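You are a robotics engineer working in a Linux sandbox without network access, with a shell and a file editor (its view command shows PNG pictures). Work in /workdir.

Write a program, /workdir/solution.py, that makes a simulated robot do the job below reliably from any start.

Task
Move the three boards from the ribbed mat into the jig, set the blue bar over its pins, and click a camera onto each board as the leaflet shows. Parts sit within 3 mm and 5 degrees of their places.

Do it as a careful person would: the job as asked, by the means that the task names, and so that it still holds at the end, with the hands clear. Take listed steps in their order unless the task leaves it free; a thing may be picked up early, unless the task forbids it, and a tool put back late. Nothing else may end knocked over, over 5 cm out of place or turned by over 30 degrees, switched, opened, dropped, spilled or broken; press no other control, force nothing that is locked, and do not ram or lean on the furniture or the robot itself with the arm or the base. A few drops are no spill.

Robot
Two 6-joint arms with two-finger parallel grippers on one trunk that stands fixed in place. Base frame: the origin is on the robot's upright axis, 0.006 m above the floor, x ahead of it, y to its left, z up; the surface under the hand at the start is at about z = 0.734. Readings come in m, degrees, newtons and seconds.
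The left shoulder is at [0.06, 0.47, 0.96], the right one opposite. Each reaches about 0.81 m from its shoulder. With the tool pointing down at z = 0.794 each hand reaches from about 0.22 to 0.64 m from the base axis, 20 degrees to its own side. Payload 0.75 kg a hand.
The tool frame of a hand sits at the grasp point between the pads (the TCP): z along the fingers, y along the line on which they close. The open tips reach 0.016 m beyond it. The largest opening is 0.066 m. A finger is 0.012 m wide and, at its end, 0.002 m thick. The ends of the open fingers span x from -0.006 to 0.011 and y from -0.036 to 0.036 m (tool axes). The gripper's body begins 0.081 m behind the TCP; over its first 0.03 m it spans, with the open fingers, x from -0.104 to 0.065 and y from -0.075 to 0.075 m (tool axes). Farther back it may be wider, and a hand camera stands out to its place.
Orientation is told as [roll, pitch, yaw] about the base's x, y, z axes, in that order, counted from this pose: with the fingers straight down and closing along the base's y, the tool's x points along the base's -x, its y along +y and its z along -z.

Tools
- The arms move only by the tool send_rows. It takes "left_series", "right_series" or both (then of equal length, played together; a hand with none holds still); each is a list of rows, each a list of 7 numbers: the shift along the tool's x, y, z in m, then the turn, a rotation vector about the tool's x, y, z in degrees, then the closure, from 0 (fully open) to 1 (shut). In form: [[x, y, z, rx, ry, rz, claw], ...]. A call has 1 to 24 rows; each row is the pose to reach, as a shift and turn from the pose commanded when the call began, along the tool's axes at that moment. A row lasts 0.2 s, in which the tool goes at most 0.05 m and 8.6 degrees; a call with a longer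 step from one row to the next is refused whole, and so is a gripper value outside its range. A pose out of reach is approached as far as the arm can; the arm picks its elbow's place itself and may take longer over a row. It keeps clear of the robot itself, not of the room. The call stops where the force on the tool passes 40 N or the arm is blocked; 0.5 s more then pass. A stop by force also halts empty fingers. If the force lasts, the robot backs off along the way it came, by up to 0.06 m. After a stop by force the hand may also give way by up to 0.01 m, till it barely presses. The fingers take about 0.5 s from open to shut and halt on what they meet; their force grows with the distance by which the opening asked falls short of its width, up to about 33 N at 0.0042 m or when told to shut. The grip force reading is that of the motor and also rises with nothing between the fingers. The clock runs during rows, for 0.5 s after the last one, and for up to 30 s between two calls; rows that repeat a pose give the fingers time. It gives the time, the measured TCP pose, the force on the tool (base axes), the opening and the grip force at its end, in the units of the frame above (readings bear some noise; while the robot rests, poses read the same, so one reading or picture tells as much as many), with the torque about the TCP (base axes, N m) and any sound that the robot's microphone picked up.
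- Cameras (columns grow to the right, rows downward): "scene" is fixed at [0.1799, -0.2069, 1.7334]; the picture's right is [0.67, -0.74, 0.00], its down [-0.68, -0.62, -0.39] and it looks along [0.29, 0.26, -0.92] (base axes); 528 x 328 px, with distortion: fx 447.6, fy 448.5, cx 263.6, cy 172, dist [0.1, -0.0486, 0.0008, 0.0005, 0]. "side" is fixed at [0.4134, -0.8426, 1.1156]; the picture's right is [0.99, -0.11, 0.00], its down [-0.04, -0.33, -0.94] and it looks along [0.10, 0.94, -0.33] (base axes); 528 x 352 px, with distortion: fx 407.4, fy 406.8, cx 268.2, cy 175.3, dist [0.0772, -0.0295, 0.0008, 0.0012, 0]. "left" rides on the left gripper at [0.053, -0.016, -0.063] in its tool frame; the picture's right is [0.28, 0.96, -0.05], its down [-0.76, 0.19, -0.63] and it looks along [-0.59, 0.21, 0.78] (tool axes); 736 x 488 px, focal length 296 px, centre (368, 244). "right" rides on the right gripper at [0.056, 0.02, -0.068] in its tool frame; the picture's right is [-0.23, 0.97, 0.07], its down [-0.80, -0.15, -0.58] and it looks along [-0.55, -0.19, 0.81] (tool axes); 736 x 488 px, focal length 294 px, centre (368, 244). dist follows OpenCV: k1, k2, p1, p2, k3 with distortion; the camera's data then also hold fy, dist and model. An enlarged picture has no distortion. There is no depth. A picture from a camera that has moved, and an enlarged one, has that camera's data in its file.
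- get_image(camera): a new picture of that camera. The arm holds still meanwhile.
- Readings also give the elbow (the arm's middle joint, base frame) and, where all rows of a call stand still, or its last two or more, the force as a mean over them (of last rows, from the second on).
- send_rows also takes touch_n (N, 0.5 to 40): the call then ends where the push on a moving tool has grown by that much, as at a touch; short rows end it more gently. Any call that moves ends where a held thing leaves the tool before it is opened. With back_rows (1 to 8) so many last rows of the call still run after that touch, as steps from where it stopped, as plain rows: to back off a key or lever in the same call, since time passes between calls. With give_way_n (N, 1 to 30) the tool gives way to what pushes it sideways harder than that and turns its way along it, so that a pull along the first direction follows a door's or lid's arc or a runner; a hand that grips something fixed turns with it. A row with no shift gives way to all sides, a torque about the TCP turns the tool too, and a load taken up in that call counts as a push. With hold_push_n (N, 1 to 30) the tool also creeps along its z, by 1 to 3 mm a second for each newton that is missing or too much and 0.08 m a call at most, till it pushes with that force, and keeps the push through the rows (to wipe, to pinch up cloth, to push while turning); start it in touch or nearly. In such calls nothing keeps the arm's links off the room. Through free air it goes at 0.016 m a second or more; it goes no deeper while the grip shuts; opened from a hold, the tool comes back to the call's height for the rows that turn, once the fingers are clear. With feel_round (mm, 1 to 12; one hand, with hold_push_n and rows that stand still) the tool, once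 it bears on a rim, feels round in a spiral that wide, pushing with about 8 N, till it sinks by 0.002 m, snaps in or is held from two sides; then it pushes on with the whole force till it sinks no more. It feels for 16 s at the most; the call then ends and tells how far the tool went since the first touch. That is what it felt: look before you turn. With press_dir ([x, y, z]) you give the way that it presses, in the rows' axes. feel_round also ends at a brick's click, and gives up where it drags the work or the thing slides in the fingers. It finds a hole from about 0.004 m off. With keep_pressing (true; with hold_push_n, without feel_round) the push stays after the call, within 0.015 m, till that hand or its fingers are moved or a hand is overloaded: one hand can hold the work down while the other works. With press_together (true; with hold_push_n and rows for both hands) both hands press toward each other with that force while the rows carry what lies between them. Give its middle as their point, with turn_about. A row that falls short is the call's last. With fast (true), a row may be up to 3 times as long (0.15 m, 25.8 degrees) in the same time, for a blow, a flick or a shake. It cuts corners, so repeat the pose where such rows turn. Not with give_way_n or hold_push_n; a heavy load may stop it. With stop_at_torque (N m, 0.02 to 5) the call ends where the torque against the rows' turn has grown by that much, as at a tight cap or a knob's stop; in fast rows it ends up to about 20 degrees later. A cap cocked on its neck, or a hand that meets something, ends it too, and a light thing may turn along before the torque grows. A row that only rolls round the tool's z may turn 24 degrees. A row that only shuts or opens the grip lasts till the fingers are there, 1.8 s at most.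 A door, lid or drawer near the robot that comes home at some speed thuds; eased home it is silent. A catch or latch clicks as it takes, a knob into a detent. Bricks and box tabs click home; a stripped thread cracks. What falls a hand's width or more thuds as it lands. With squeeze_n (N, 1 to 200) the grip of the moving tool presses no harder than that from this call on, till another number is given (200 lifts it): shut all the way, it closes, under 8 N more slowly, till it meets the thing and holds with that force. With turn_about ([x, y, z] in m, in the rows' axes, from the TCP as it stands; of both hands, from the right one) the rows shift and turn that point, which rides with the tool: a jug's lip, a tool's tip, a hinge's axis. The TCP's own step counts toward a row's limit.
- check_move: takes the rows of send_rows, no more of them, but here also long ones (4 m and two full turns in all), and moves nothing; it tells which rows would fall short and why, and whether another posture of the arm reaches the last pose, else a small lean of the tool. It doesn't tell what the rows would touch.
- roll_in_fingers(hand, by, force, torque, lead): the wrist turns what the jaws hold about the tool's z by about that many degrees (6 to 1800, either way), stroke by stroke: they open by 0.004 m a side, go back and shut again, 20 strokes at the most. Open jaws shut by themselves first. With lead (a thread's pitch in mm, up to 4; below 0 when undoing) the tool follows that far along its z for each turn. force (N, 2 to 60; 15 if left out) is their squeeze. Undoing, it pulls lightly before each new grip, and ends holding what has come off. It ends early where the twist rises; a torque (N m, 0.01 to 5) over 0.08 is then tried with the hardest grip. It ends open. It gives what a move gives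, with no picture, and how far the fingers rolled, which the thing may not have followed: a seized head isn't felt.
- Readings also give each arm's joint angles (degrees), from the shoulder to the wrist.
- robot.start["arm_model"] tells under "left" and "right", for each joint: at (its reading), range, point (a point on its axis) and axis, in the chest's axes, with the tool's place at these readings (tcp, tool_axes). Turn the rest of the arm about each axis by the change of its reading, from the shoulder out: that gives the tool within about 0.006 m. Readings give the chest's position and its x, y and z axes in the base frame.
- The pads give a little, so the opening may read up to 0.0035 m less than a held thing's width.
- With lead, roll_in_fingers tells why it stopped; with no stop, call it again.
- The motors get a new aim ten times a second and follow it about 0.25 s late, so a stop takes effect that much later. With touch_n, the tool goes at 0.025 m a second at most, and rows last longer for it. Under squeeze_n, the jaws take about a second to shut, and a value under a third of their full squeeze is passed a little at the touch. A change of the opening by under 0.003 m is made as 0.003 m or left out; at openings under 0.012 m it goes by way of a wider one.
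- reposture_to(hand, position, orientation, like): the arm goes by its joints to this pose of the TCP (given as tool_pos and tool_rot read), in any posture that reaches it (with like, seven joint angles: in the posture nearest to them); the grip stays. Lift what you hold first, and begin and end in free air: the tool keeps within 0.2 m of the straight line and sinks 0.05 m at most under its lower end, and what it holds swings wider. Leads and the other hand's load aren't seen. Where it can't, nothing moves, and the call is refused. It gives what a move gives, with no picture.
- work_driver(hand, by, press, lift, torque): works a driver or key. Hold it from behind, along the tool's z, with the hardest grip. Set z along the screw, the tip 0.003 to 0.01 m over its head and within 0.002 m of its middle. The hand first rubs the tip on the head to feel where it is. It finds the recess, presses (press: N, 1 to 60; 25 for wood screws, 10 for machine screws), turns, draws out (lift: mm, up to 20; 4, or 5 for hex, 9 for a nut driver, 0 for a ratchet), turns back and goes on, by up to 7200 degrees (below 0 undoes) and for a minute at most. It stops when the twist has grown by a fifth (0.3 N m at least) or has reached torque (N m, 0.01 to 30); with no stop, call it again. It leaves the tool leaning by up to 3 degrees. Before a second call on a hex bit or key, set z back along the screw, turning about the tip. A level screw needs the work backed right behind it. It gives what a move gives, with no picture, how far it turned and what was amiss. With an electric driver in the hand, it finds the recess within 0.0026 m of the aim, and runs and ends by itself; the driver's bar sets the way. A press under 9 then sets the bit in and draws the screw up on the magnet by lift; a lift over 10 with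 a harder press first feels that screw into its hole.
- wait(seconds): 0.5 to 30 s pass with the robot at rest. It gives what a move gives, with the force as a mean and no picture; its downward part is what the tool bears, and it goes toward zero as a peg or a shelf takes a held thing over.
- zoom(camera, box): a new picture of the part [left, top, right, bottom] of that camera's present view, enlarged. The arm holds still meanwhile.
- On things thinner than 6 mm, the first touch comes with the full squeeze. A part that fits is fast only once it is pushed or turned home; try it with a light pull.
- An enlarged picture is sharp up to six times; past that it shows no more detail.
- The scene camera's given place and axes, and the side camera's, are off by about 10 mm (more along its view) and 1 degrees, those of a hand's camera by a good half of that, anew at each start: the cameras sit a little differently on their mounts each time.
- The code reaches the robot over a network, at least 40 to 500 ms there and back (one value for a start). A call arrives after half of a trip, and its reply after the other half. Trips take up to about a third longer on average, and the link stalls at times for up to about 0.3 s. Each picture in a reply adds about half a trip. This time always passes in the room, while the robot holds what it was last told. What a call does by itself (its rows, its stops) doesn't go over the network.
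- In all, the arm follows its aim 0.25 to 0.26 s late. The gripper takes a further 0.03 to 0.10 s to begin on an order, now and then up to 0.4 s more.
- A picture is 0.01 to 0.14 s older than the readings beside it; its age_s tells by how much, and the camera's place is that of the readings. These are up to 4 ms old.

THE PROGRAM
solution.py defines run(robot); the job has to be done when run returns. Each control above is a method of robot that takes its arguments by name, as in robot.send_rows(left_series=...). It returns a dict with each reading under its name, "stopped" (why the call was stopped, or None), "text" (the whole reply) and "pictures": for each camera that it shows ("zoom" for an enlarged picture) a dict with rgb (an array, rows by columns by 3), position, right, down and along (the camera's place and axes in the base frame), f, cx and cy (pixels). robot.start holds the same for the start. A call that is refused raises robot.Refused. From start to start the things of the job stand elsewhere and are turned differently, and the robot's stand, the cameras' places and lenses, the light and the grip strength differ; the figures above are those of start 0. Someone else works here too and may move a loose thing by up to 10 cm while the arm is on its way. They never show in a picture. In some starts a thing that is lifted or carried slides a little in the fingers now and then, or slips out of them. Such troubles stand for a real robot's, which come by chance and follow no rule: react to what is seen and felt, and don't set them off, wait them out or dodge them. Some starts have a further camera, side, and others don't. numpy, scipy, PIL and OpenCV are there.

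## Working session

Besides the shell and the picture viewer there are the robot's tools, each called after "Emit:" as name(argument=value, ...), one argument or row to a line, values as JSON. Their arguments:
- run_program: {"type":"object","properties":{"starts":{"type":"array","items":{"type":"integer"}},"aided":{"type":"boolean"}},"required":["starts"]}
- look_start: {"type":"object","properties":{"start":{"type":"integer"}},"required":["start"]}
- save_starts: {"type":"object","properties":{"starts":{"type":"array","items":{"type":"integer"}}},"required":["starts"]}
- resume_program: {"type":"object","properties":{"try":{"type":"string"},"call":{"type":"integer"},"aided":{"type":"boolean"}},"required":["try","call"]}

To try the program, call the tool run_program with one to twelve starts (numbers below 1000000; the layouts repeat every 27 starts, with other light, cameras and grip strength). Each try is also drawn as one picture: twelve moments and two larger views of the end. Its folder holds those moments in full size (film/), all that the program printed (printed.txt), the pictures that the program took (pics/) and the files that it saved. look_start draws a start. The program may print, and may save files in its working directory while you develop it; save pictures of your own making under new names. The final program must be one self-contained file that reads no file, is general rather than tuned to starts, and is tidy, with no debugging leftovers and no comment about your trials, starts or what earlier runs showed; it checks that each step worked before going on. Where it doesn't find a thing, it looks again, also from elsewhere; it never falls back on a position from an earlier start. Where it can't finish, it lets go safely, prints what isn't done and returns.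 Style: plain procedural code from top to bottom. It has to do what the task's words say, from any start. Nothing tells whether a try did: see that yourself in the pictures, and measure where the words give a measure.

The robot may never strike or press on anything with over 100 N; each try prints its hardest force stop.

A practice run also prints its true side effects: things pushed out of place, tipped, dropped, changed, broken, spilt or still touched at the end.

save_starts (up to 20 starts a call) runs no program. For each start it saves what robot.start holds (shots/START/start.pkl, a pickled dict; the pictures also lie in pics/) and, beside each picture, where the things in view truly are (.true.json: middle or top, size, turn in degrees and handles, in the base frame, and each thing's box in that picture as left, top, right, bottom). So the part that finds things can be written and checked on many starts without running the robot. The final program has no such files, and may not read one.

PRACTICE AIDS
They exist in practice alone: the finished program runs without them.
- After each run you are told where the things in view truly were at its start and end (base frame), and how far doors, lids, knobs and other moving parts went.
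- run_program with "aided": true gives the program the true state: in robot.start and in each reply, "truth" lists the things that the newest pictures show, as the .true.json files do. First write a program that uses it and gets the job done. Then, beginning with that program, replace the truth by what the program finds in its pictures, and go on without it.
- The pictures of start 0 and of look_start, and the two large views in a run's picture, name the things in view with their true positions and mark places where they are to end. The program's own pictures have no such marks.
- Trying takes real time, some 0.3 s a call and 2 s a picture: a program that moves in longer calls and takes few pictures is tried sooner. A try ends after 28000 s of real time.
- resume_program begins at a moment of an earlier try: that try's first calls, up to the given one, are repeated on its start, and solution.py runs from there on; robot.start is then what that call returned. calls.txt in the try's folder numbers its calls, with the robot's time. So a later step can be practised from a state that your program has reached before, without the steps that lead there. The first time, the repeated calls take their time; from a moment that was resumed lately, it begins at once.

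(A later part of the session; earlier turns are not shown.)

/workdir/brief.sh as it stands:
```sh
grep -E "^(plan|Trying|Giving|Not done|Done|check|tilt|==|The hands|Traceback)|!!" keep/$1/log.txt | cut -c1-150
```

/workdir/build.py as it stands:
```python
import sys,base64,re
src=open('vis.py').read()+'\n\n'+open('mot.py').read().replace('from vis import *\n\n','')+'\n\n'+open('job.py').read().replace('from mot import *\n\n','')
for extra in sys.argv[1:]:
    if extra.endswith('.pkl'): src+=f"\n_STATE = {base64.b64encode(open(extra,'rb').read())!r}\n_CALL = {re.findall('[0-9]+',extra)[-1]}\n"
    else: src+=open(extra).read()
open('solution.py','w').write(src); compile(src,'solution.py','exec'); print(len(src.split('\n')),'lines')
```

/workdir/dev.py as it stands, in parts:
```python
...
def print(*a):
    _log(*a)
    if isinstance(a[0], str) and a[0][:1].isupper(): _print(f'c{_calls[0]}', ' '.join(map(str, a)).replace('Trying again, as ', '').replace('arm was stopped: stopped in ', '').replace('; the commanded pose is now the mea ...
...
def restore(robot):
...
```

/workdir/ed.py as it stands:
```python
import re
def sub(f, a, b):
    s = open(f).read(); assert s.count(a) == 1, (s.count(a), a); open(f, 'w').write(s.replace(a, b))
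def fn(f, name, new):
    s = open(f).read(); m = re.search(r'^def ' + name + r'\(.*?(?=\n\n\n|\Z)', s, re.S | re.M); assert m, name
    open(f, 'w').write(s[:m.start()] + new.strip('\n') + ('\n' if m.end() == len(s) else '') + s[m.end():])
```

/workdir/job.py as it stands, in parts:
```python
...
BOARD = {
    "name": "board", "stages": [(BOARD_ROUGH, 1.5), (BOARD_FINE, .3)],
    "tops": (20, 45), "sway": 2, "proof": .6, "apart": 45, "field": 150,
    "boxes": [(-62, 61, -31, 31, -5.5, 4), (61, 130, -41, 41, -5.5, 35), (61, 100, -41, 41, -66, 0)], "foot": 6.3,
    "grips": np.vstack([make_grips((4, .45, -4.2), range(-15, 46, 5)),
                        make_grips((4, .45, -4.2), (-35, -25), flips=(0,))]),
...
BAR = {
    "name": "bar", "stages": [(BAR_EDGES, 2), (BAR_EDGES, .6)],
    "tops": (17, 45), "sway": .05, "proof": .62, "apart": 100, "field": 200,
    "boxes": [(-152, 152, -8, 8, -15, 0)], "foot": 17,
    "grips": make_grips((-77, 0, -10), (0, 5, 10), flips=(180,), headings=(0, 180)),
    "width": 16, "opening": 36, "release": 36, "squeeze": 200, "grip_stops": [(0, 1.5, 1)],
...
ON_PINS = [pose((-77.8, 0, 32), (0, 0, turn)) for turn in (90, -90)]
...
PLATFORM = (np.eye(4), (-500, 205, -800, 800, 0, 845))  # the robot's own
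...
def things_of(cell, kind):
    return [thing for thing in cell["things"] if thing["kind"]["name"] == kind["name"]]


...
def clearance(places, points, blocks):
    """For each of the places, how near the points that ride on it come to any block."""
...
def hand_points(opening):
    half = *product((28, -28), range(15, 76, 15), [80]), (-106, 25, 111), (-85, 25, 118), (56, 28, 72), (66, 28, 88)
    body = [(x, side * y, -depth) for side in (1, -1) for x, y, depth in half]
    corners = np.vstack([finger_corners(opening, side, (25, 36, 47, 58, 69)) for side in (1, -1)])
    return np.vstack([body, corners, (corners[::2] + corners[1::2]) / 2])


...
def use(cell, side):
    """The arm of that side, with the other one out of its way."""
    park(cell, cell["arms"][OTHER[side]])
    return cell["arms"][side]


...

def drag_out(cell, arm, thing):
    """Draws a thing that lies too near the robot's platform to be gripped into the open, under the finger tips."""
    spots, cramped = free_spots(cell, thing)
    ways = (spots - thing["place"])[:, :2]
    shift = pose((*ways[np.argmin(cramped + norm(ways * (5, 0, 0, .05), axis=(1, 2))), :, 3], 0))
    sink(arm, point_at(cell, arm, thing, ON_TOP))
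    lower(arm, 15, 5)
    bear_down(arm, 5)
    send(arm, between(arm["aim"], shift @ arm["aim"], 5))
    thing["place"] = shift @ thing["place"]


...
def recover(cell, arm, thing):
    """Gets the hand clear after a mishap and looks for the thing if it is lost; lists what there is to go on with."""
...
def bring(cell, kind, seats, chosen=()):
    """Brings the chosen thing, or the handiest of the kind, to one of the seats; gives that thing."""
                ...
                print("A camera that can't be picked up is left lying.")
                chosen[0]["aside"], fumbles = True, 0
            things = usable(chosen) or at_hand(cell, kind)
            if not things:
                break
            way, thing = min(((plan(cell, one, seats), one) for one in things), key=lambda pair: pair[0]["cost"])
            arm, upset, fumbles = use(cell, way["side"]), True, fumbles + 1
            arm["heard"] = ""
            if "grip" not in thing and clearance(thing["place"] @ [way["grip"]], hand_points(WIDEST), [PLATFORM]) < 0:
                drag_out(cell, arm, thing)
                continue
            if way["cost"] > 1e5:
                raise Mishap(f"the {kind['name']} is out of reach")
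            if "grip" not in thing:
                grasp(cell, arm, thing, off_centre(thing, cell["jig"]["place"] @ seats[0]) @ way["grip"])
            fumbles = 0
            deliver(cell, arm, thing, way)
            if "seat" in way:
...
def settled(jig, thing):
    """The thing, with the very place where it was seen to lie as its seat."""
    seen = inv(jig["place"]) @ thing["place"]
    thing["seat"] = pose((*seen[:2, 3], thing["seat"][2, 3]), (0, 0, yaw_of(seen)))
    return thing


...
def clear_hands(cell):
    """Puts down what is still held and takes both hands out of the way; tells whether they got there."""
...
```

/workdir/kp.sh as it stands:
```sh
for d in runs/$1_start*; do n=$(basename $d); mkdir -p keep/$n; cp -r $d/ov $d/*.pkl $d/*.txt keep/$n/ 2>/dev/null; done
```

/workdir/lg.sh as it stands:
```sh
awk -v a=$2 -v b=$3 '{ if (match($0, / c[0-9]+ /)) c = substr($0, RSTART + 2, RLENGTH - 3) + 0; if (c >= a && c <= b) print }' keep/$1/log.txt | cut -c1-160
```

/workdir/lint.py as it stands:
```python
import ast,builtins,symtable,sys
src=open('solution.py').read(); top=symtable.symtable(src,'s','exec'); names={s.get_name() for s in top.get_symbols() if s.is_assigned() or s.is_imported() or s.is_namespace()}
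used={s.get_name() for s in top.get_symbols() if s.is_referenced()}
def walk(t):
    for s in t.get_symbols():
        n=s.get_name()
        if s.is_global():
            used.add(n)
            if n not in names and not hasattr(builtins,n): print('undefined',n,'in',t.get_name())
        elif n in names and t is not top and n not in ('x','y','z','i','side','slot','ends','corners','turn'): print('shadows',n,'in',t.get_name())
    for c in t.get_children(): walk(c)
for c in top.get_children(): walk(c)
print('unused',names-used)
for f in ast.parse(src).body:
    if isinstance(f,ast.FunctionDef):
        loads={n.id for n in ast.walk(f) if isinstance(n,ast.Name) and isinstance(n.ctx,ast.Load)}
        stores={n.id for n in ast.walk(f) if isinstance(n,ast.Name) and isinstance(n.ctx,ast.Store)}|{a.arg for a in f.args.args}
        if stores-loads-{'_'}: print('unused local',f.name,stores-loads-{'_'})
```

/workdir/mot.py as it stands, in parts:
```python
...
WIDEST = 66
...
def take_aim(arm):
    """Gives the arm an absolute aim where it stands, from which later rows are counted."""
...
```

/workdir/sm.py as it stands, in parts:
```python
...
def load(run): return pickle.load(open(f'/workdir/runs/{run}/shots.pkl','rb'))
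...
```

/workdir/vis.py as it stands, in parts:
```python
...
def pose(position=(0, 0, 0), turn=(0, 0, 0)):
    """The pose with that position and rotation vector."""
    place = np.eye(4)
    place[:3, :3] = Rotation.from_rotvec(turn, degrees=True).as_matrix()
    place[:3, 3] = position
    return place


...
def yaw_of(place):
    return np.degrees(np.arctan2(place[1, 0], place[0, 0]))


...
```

View /workdir/runs/125_start1030/film.png

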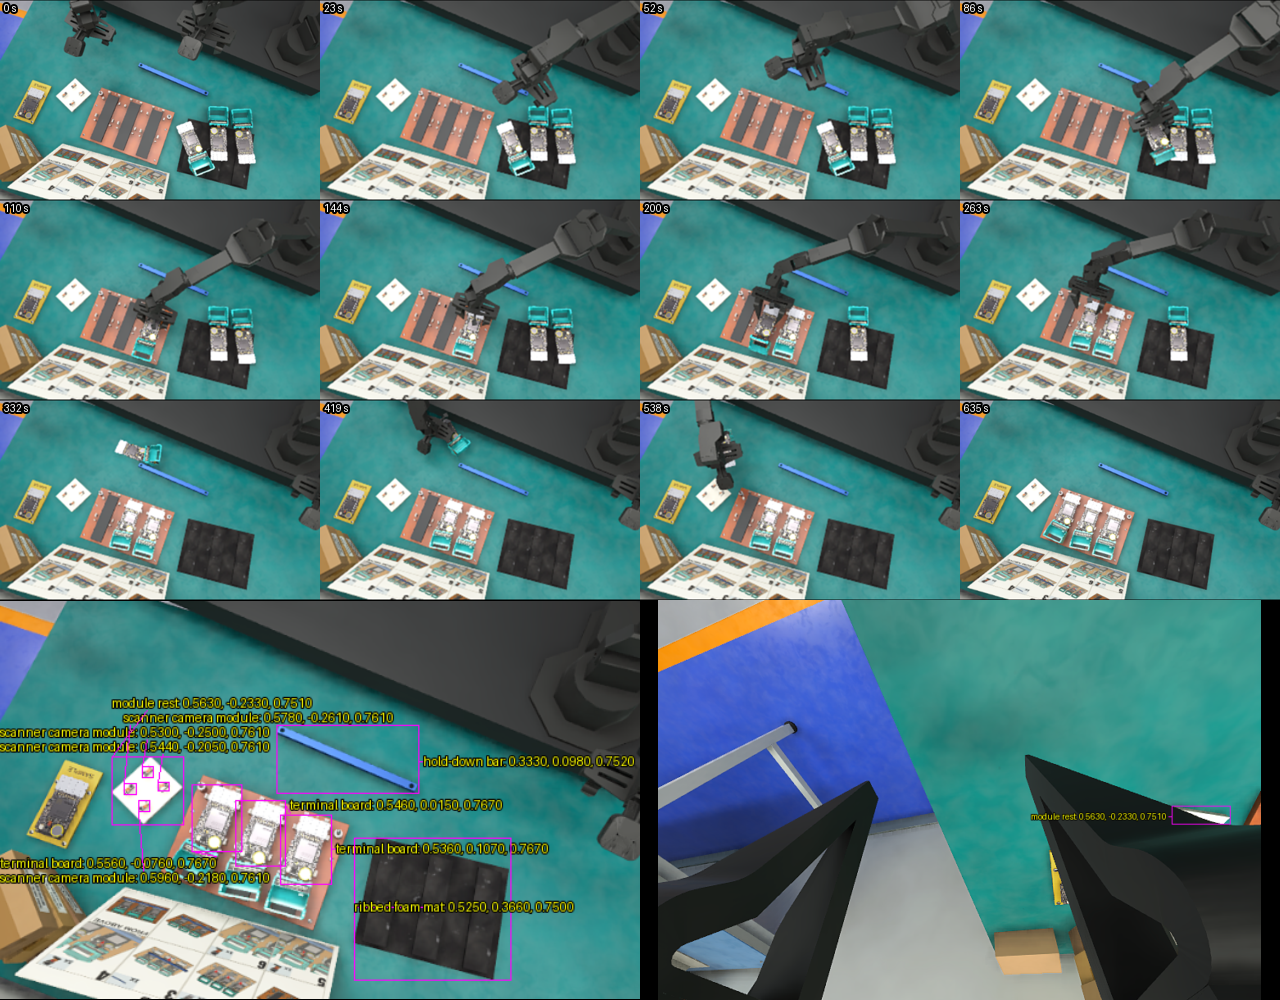

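```bash
cd /workdir; cp job.py job_125.py; grep -H "^plan" keep/*/log.txt | awk '{gsub(/\[/,"[ "); if ($4+0 < 300) print}' | cut -c6-130 | awk '!seen[$1 $2 int($4/15) int($5/30)]++' | head -70; python - <<'EOF'
import json,glob
m={}
for f in glob.glob('shots/*/pics/*scene*.true.json'):
    d=json.load(open(f))
    d=d if isinstance(d,list) else d.get('things',d)
    for t in d:
        p=t.get('middle') or t.get('top')
        if p: m.setdefault(t['name'],[]).append(p[0])
for k,v in m.items(): print(k,round(min(v),3),round(max(v),3))
EOF
```

```text
089_start134/log.txt:plan board [  299.6 -134.7  750.1] cost 9.4 right lean 40 flip 
089_start143/log.txt:plan board [ 288.4 -56.2 769.1] cost 8.9 right lean -10 normal 
089_start150/log.txt:plan board [ 298.6 121.6 755. ] cost 4.8 right lean 25 flip 
099_start139/log.txt:plan board [  290.8 -121.5  758.8] cost 5.0 right lean 25 flip 
099_start162/log.txt:plan board [ 255.2  82.9 741. ] cost 36.5 left lean -35 normal ('spot', [ 320.0, 105.0, 738.0], 100)
099_start177/log.txt:plan board [ 299.3 133.9 755.3] cost 4.8 right lean 25 flip 
104_start199/log.txt:plan board [ 285.8  -6.8 744.5] cost 3.5 right lean -5 normal 
104_start199/log.txt:plan bar [  250.9 -229.4  754.1] cost 15.0 right lean -10 normal 
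104_start199/log.txt:plan bar [  236.1 -209.5  754. ] cost 37.9 right lean -10 normal 
104_start201/log.txt:plan board [ 289.5 121.9 749.1] cost 3.7 right lean 20 flip 
104_start201/log.txt:plan board [ 289.  105.3 744.4] cost 4.4 right lean 15 flip 
104_start201/log.txt:plan board [ 285.1  87.4 752.1] cost 4.0 right lean 15 flip 
104_start210/log.txt:plan board [ 221.   -7.  747.5] cost 11.3 right lean -35 normal ('spot', [ 320.0, 30.0, 744.0], -80)
105_start217/log.txt:plan board [  299.1 -118.7  756.5] cost 5.6 right lean 35 flip 
105_start220/log.txt:plan board [  291.  -103.   757.7] cost 7.0 right lean 25 flip 
105_start229/log.txt:plan bar [  254.2 -117.2  748.8] cost 1.0 right lean 10 flip 
124_start1030/log.txt:plan board [  291.4 -117.7  758.2] cost 4.9 right lean 25 flip 
124_start1030/log.txt:plan board [  206.7 -150.3  748.3] cost 22609.1 right lean -35 normal ('spot', [ 390.0, -300.0, 751.0],
124_start1030/log.txt:plan board [  210.8 -148.4  749.4] cost 8734.8 right lean -35 normal ('spot', [ 390.0, -300.0, 751.0], 
124_start1030/log.txt:plan board [  289.6 -167.   767.6] cost 4.1 right lean 25 flip 
124_start1041/log.txt:plan board [ 299.7 119.8 755.3] cost 4.7 right lean 25 flip 
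124_start1068/log.txt:plan board [ 299.4 119.2 756.1] cost 4.7 right lean 25 flip 
124_start1077/log.txt:plan board [ 238.7 134.9 740.1] cost 10.0 left lean -35 normal ('spot', [ 310.0, 45.0, 738.0], 90)
125_start1030/log.txt:plan board [  291. -118.  752.] cost 4.8 right lean 25 flip 
125_start1030/log.txt:plan board [  206.3 -150.7  748.8] cost 25429.6 right lean -35 normal ('spot', [ 390.0, -300.0, 751.0],
125_start1030/log.txt:plan board [  240.6 -183.4  753.4] cost 496.4 right lean -35 normal ('spot', [ 390.0, -300.0, 751.0], -
125_start1030/log.txt:plan board [  284.  -235.6  752.4] cost 7.5 right lean 25 flip 
```

```bash
cd /workdir && sh brief.sh 124_start1023 | sed -n 18,90p; echo ------; sh brief.sh 124_start1015 | sed -n 22,100p | grep -v "^plan"
```

```text
tilt [-3.  0.  0.] gripforce 32.5 corner [ 3.4  0.4 -2.9]
check board [-0.4 -0.2  0.1] [-0.2 -0.1  0.5]
== state 196 board cpu 48
plan board [557.3 228.3 752.8] cost 10.3 left lean -0 flip ('spot', [310.0, 120.0, 743.0], 90)
plan board [517.5 336.4 744.7] cost 9.8 left lean 15 flip ('spot', [310.0, 120.0, 743.0], 90)
plan board [308.2 117.6 736.9] cost 4.0 right lean 25 flip 
== state 244 set_in cpu 61
tilt [0. 0. 0.] gripforce 33.2 corner [ 2.7  0.5 -4.8]
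check board [-0.2  0.1  0.2] [-0.1 -0.2  0. ]
== state 276 board cpu 69
plan board [557.3 228.3 752.8] cost 9.0 left lean -0 flip ('spot', [310.0, 45.0, 743.0], 90)
plan board [309.1  44.9 741.9] cost 2.4 right lean 10 flip 
== state 323 set_in cpu 77
tilt [0. 0. 0.] gripforce 33.0 corner [-1.   0.5 -5.2]
check board [ 0.1 -0.   0.1] [-0.  -0.1  0.1]
== state 355 bar cpu 85
plan bar [385.4 -89.  770.9] cost 0.6 right lean 10 flip 
Trying again, as the bar was not seen where it was expected
plan bar [437.  -45.2 753.7] cost 0.6 right lean -10 normal 
== state 384 set_in cpu 89
tilt [0. 0. 0.] gripforce 32.9 corner [ 81.4   0.6 -11.2]
check bar [ 1.1 -1.3 -1.8] [ 0.  -0.7  0.1]
== state 424 camera cpu 98
plan camera [ 432.4 -307.9  748.1] cost 29.0 right lean 10 flip ('spot', [380.0, -75.0, 737.0], -30)
plan camera [ 472.2 -276.8  749.4] cost 29.0 right lean 15 flip ('spot', [380.0, -75.0, 737.0], -30)
plan camera [ 496.7 -305.   745.6] cost 29.7 right lean 15 flip ('spot', [380.0, -75.0, 737.0], -30)
plan camera [ 465.  -348.2  749.4] cost 29.0 right lean -15 normal ('spot', [380.0, -75.0, 737.0], -30)
plan camera [380.4 -75.7 731.5] cost 25.6 left lean 35 flip 
== state 466 click_on cpu 147
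tilt [-16.  -2.  -0.] gripforce 32.5 corner [-1.  -0.   2.4]
check camera [-0.2  0.5  1.3] [-0.3  0.   5.4]
Trying again, as the camera is not seen on its seat
plan camera [610.9   0.7 763. ] cost 33.9 right lean 45 flip ('spot', [400.0, -75.0, 737.0], -30)
plan camera [400.3 -76.  730.9] cost 21.0 left lean 35 flip 
== state 546 click_on cpu 169
tilt [-18.  -2.  -0.] gripforce 32.8 corner [-0.5 -0.   2. ]
check camera [-0.4  0.6  1. ] [-0.2  0.2  9.8]
Trying again, as the camera is not seen on its seat
plan camera [610.4   1.  763.4] cost 31.4 right lean 45 flip ('spot', [400.0, -75.0, 737.0], -30)
plan camera [401.3 -72.8 731.1] cost 20.7 left lean 35 flip 
== state 653 click_on cpu 192
tilt [-16.  -2.  -0.] gripforce 32.3 corner [-2.2 -0.   0.3]
check camera [-0.2 -1.   0.6] [-0.4  0.4 -2.3]
== state 683 tamp cpu 199
    !! 704 ['heard: snap'] None
check board [-0.4  0.4  0. ] [-0.   0.2 -0.4]
check camera [-0.3 -0.7 -0.5] [-0.2  0.  -2.5]
== state 712 camera cpu 203
plan camera [ 432.4 -307.9  748.1] cost 4.0 right lean 40 flip 
plan camera [ 496.7 -305.   745.6] cost 4.5 right lean 40 flip 
plan camera [ 465.  -348.2  749.4] cost 4.0 right lean 40 flip 
== state 729 click_on cpu 207
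tilt [ 0.  0. -0.] gripforce 32.7 corner [-1.   0.   1.2]
    !! 749 ['heard: snap'] None
check board [ 5.5 -0.4  2.8] [-0.4 -2.5 -0.3]
check board [ 4.1 -1.4  2.8] [ 0.1 -2.4 -0.5]
== state 775 board cpu 217
plan board [568.5 -75.5 761.4] cost 2.4 right lean 25 flip 
== state 790 set_in cpu 218
tilt [ 0.  0. -0.] gripforce 32.9 corner [ 1.7  0.5 -3.9]
check board [-0.6 -0.7  0.1] [-0.2 -0.1  0. ]
check camera [-0.   0.   0.2] [-0.3  0.4  0.3]
check bar [-2.9 -2.1  8.6] [0.1 1.4 0.5]
== state 830 bar cpu 228
plan bar [521.  -76.6 783.5] cost 0.5 right lean -10 normal 
== state 845 set_in cpu 229
tilt [0. 0. 0.] gripforce 32.4 corner [ 80.9   0.4 -10.1]
check bar [ 1.4 -1.  -1.8] [-0.1 -0.9 -0. ]
== state 875 camera cpu 239
plan camera [ 496.7 -305.   745.6] cost 2.2 right lean 25 flip 
plan camera [ 465.  -348.2  749.4] cost 1.6 right lean 25 flip 
== state 890 click_on cpu 242
tilt [0. 0. 0.] gripforce 32.8 corner [-2.2 -0.   0.5]
------
tilt [0. 0. 0.] gripforce 19.9 corner [ 8.4  0.4 -3.9]
check board [-0.5 -0.6  0.2] [-0.1 -0.2  0.2]
== state 280 bar cpu 71
== state 294 set_in cpu 73
tilt [0. 0. 0.] gripforce 20.1 corner [80.2  0.2 -9.4]
check bar [ 1.1 -1.1 -1.8] [ 0.1 -1.   0.2]
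== state 336 camera cpu 82
== state 350 click_on cpu 88
tilt [4.5 4.  1. ] gripforce 19.6 corner [-0.4  0.1  0.7]
check camera [0.1 0.2 1.2] [-0.   0.1  5.8]
Trying again, as the camera is not seen on its seat
== state 431 click_on cpu 104
tilt [4.5 0.  1. ] gripforce 19.8 corner [-0.3  0.1  1.7]
check camera [0.3 1.  1.1] [0.1 0.1 6.3]
Trying again, as the camera is not seen on its seat
== state 495 click_on cpu 115
tilt [4.5 0.  1. ] gripforce 20.5 corner [ 0.9 -0.   2.6]
check camera [0.3 0.6 1.1] [-0.6  0.2  2.2]
== state 532 tamp cpu 122
    !! 546 ['heard: snap'] None
check board [-0.2 -0.8 -0.1] [-0.  -0.1 -0.1]
check camera [0.  0.3 0.1] [-0.5  0.2  2.9]
== state 554 camera cpu 125
== state 569 click_on cpu 131
tilt [0. 0. 0.] gripforce 19.7 corner [-2.7  0.   1.2]
    !! 583 ['heard: snap'] None
check board [-0.8 -0.6  0. ] [ 0.2 -0.  -0.5]
check camera [ 0.1 -0.2  0.5] [-0.4 -0.1 -0.6]
== state 593 camera cpu 143
== state 607 click_on cpu 146
tilt [0. 0. 0.] gripforce 19.8 corner [-2.9 -0.   0.2]
check camera [2.3 1.7 1.9] [-0.1 -0.   0.2]
Trying again, as the camera is not seen on its seat
== state 671 click_on cpu 158
tilt [0. 0. 0.] gripforce 20.1 corner [-1.9  0.   2.1]
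check camera [0.1 0.3 1. ] [ 0.2  0.4 -0.2]
== state 703 tamp cpu 167
    !! 717 ['heard: snap'] None
check board [0.2 0.  0.1] [-0.  -0.1  0.5]
check camera [ 0.1 -0.1 -0.4] [ 0.1  0.7 -2.6]
Done.
```

```bash
cd /workdir && cat > e2.py <<'EOF'
from ed import sub, fn
sub('job.py', '''            if "grip" not in thing and clearance(thing["place"] @ [way["grip"]], hand_points(WIDEST), [PLATFORM]) < 0:
''', '''            if hemmed_in(thing, way):
''')
sub('job.py', '''def drag_out(cell, arm, thing):
    """Draws a thing that lies too near the robot's platform to be gripped into the open, under the finger tips."""
''', '''def hemmed_in(thing, way):
    """Tells whether the thing lies so near the robot's platform that even the best way to grip it is barred."""
    room = clearance(thing["place"] @ [way["grip"]], hand_points(WIDEST), [PLATFORM])[0]
    return "grip" not in thing and way["cost"] > 100 and room < 0


def drag_out(cell, arm, thing):
    """Draws the thing to the nearest free spot under the tips of the shut fingers."""
''')
EOF
python e2.py && cat > x_drag2.py <<'EOF'


def _run(robot):
    global free_spots
    cell = restore(robot)
    for a in cell["arms"].values(): take_aim(a)
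    boards = [t for t in things_of(cell, BOARD) if 'seat' in t]
    bar = things_of(cell, BAR)[0]
    real = free_spots
    def shove(thing, side, x):
        global free_spots
        arm = use(cell, side)
        free_spots = lambda c, t: (np.array([pose((x - t['place'][0, 3], 0, 0)) @ t['place']]), np.zeros(1))
        try: drag_out(cell, arm, thing)
        except Mishap as m: print('Drag failed', m)
        free_spots = real
        found = recover(cell, arm, thing)
        print('Shoved', [t['place'][:3, 3] for t in found], [yaw_of(t['place']) for t in found])
        return found
    try:
        found = shove(bar, 'left' if bar['place'][1, 3] > 0 else 'right', 260)
        found = shove(found[0], 'left' if bar['place'][1, 3] > 0 else 'right', 215)
        bar = settled(cell['jig'], bring(cell, BAR, ON_PINS, found))
    except Mishap as mishap:
        print("Giving up, as", mishap)
    clear_hands(cell)
EOF
grep -H "^plan bar" keep/124*/log.txt | awk '!s[$1]++' | cut -c1-100; grep -H "state.* bar" keep/124*/log.txt | awk '!s[$1]++'; grep -h "hold-down" -r runs/124*/*.txt | head -3
```

```text
keep/124_start1012/log.txt:plan bar [327.5 -64.8 756.7] cost 1.0 right lean -10 normal 
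keep/124_start1013/log.txt:plan bar [ 361.5 -262.2  754.2] cost 0.6 right lean -10 normal 
keep/124_start1014/log.txt:plan bar [341.  -24.  772.5] cost 0.8 left lean 10 flip 
keep/124_start1015/log.txt:plan bar [ 305.1 -228.1  754.5] cost 0.7 right lean -10 normal 
keep/124_start1022/log.txt:plan bar [ 320.3 -216.5  740.6] cost 0.8 right lean 5 flip 
keep/124_start1023/log.txt:plan bar [385.4 -89.  770.9] cost 0.6 right lean 10 flip 
keep/124_start1025/log.txt:plan bar [393.9 -47.8 755.2] cost 0.8 left lean 10 flip 
keep/124_start1030/log.txt:plan bar [337.6  56.9 778.2] cost 0.5 left lean -10 normal 
keep/124_start1041/log.txt:plan bar [340.9 -24.3 770.8] cost 0.8 left lean 10 flip 
keep/124_start1050/log.txt:plan bar [383.  -87.8 772.9] cost 0.6 right lean 10 flip 
keep/124_start1068/log.txt:plan bar [343.1 -24.7 771.2] cost 0.9 left lean 10 flip 
keep/124_start1077/log.txt:plan bar [386.6 -50.2 747.7] cost 0.6 right lean -10 normal 
keep/124_start1012/log.txt:== state 225 bar cpu 43
keep/124_start1013/log.txt:== state 250 bar cpu 59
keep/124_start1014/log.txt:== state 275 bar cpu 66
keep/124_start1015/log.txt:== state 280 bar cpu 71
keep/124_start1022/log.txt:== state 285 bar cpu 76
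keep/124_start1023/log.txt:== state 355 bar cpu 85
keep/124_start1025/log.txt:== state 233 bar cpu 53
keep/124_start1030/log.txt:== state 446 bar cpu 183
keep/124_start1041/log.txt:== state 190 bar cpu 48
keep/124_start1050/log.txt:== state 245 bar cpu 70
keep/124_start1068/log.txt:== state 196 bar cpu 46
keep/124_start1077/log.txt:== state 324 bar cpu 84
```

```bash
cd /workdir && grep -n "hemmed_in" job.py && ls x_drag2.py && python build.py dev.py keep/124_start1012/state225.pkl x_drag2.py
```

```text
498:def hemmed_in(thing, way):
844:            if hemmed_in(thing, way):
x_drag2.py
1751 lines
```

Emit:
resume_program(
  try="124_start1012",
  call=225,
)

```text
start 1012: the program ran to its end; ended at 792 s after 167 calls; force stops 0; side effects: none; picture: runs/126_start1012/film.png
truly, at the start (base frame, m): terminal board middle [0.431, 0.408, 0.754], turned 102.0 degrees; terminal board middle [0.494, 0.324, 0.754], turned 93.0 degrees; terminal board middle [0.504, 0.249, 0.754], turned -85.0 degrees; hold-down bar middle [0.329, -0.07, 0.743], turned -32.0 degrees; scanner camera module middle [0.44, -0.258, 0.752], turned -63.0 degrees; scanner camera module middle [0.435, -0.302, 0.752], turned 96.0 degrees; scanner camera module middle [0.491, -0.265, 0.752], turned -99.0 degrees; scanner camera module middle [0.482, -0.311, 0.752], turned -110.0 degrees; second receipt printer middle [0.398, 0.321, 0.759], turned to -12.9 degrees (shut 0.0, open 40.0); first receipt printer middle [0.337, 0.388, 0.759], turned to -12.9 degrees (shut 0.0, open 40.0); ribbed foam mat middle [0.505, 0.347, 0.742], turned -72.0 degrees; third receipt printer middle [0.598, 0.257, 0.767], turned to 0.0 degrees (shut 0.0, open 40.0); module rest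 middle [0.46, -0.284, 0.742], turned -99.0 degrees; carton of card readers middle [0.805, 0.307, 0.817], turned -67.0 degrees
truly, at the end (base frame, m): terminal board middle [0.554, -0.094, 0.758], turned -88.0 degrees; terminal board middle [0.551, -0.002, 0.758], turned -88.0 degrees; terminal board middle [0.549, 0.09, 0.758], turned -88.0 degrees; hold-down bar middle [0.504, -0.004, 0.768], turned 92.0 degrees; scanner camera module middle [0.44, -0.258, 0.752], turned -63.0 degrees; scanner camera module middle [0.435, -0.302, 0.752], turned 96.0 degrees; scanner camera module middle [0.491, -0.265, 0.752], turned -99.0 degrees; scanner camera module middle [0.482, -0.311, 0.752], turned -110.0 degrees; ribbed foam mat middle [0.506, 0.347, 0.742], turned -72.0 degrees; module rest middle [0.46, -0.284, 0.742], turned -99.0 degrees
truly, parts that move: second receipt printer turns from 0 (shut) to 40 (open) degrees: -12.9 at the start, -85 to 0.1 on the way, -0 at the end; first receipt printer turns from 0 (shut) to 40 (open) degrees: -12.9 at the start, -85 to 0.3 on the way, -0 at the end; third receipt printer turns from 0 (shut) to 40 (open) degrees: 0 at the start, -85 to 0 on the way, -0 at the end
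c251 Shoved [array([324.2, -87.5, 750.8])] [np.float64(147.2078880363371)]
c272 Shoved [array([316.8, -96.2, 747.2])] [np.float64(-32.94837663512436)]
real 248 cpu 20
```

```bash
cd /workdir && sh kp.sh 126; sh lg.sh 126_start1012 225 300 | head -70
```

```text
  #1 c231 bar approach r32 q1.00 d[ 0.  -4.9 -6.6] [-0.   0.5 -0.8]
  #2 c233 bar approach r8 q0.98 d[-0.   0.7  0.7] [0.  0.2 0.3]
  #3 c235 bar approach r4 q1.00 d[0.6 0.5 0.4] [ 0.  -0.3 -0. ]
    nudge c236 [-0.5  1.2 -4.9] miss [-0.2 -0.5 -1.2] spare [63.1] F[-1.8, -1.3, 1.4] w36.0
  #4 c237 bar approach r2 q1.00 d[ 0.6 -0.1 -0.1] [-0.  0. -0.]
    nudge c239 [ 0.8 -0.1 -8. ] miss [-0.8  0.8 -0.2] spare [61.1] F[-0.7, -1.2, 0.7] w0.0
    nudge c240 [ 0.8 -0.8 -4.7] miss [0.1 1.6 1.6] spare [59.7] F[0.2, -0.5, 0.9] w0.0
    nudge c241 [ 0.  0. -5.] miss [1.1 0.8 0.9] spare [57.8] F[0.2, 0.0, 1.9] w0.0
    nudge c242 [-1.1 -0.8 -5. ] miss [1.2 1.2 5. ] spare [57.8] F[-1.5, -3.9, 7.7] w0.0
    press c243 5 moved [-0.  -0.2 -0.1] F[0.6, -1.0, 9.0] q[48.6 83.6] w0.0
  #5 c249 bar discover r(45, 10) q0.63 d[ 1.9 -1.1  3.2] [  -3.4    0.  -179.1]
  #6 c250 bar12 discover r(45, 10) q0.96 d[-0.5  2.6 -0.6] [ -0.8  -1.  179.8]
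  #7 c251 bar16 discover r(45, 10) q0.21 d[-0.7 15.9 -5.1] [-0.   0.6  0.2]
Shoved [array([324.2, -87.5, 750.8])] [np.float64(147.2078880363371)]
  #8 c253 bar12 approach r32 q0.99 d[ 4.3 -1.5  0. ] [-0.5 -0.3  0.5]
  #9 c255 bar12 approach r8 q0.98 d[ 0.8 -0.8 -0. ] [-0.4  0.1  0.1]
  #10 c257 bar12 approach r4 q0.97 d[ 0.5 -0.4 -0. ] [-0.2 -0.1  0.1]
    nudge c258 [-0.   0.5 -6. ] miss [0.5 0.5 0.4] spare [67.4] F[0.3, -0.2, 0.4] w35.9
  #11 c259 bar12 approach r2 q0.97 d[ 0.4 -0.1 -0.1] [ 0. -0. -0.]
    nudge c261 [ 1.1  1.2 -8. ] miss [-0.2  0.  -0.2] spare [64.9] F[-0.3, -1.8, 1.1] w0.0
    nudge c262 [ 0.2 -0.  -4.4] miss [-0.2 -0.1 -0.8] spare [63.6] F[-1.5, -0.8, 0.8] w0.0
    nudge c263 [ 0.  0. -5.] miss [0.4 0.6 3.3] spare [63.3] F[-1.4, -3.9, 7.4] w0.0
    press c264 5 moved [ 0. -0. -0.] F[0.8, -1.4, 11.5] q[49.4 80.4] w0.0
  #12 c270 bar discover r(45, 10) q0.89 d[-0.3  0.2 -0.3] [-0.  -0.3 -0.1]
  #13 c271 bar12 discover r(45, 10) q0.63 d[-0.7 -1.6 -0.6] [ -1.   -0.6 179.8]
  #14 c272 bar16 discover r(45, 10) q0.94 d[ 0.2 -0.   0.4] [-1.   0.2  0.1]
Shoved [array([316.8, -96.2, 747.2])] [np.float64(-32.94837663512436)]
== state 272 bar cpu 5
plan bar [316.8 -96.2 747.2] cost 0.2 right lean -10 normal 
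  #15 c274 bar16 approach r32 q1.00 d[-5.  -0.7 -0.9] [0.2 0.8 0.6]
  #16 c276 bar16 approach r8 q1.00 d[-1.4  1.1  0.2] [-0.1  0.1  0.2]
  #17 c278 bar16 approach r4 q0.99 d[-0.3  0.6  0. ] [-0.4 -0.   0. ]
    nudge c279 [-0.9 -0.  -6.7] miss [-0.4  0.1 -1.4] spare [59.4] F[-0.1, -1.4, 1.0] w35.6
  #18 c280 bar16 approach r2 q1.00 d[-0.3  0.3  0. ] [-0.1  0.1 -0. ]
    nudge c282 [ 0.3  0.1 -8.6] miss [ 0.8 -0.5  0.1] spare [57.4] F[-1.6, -1.1, 1.3] w35.6
  #19 c283 bar16 grasp r3 q0.99 d[ 0.1 -0.1 -0.2] [-0.3 -0.   0.1]
  #20 c285 bar16 check_hold r(5, 1.2) q0.99 d[-0.1 -0.2 -0.1] [-0.5  0.   0.4]
  #21 c288 bar16 check_hold r(5, 1.2) q0.59 d[-0.1 -0.8  0.5] [0.5 0.1 0.4]
  #22 c291 bar12 approach r32 q0.98 d[ 2.1  3.4 -0. ] [-0.3  0.5 -1.2]
  #23 c293 bar12 approach r8 q0.90 d[ 0.5 -0.4 -0.5] [-0.3  0.2  0. ]
  #24 c295 bar12 approach r4 q0.84 d[ 0.4  0.  -0. ] [-0.2  0.1  0.1]
    nudge c296 [ 0.4  0.2 -5.9] miss [-0.3 -0.2  0.3] spare [22.9] F[-1.7, 1.2, 1.5] w36.0
  #25 c297 bar12 approach r2 q0.81 d[0.2 0.1 0. ] [-0.1 -0.  -0. ]
    nudge c299 [  0.4   0.2 -10.3] miss [-0.7  0.2 -2.6] spare [23.3] F[-0.5, 1.4, -0.8] w36.0
  #26 c300 bar12 grasp r3 q0.81 d[ 0.2 -0.1 -0.2] [-0.1 -0.   0. ]
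```

```bash
cd /workdir && python build.py && python lint.py && python build.py dev.py && df -h . | tail -1
```

```text
1581 lines
unused {'run'}
1722 lines
/dev/vda        252G   27G   55G  33% /
```

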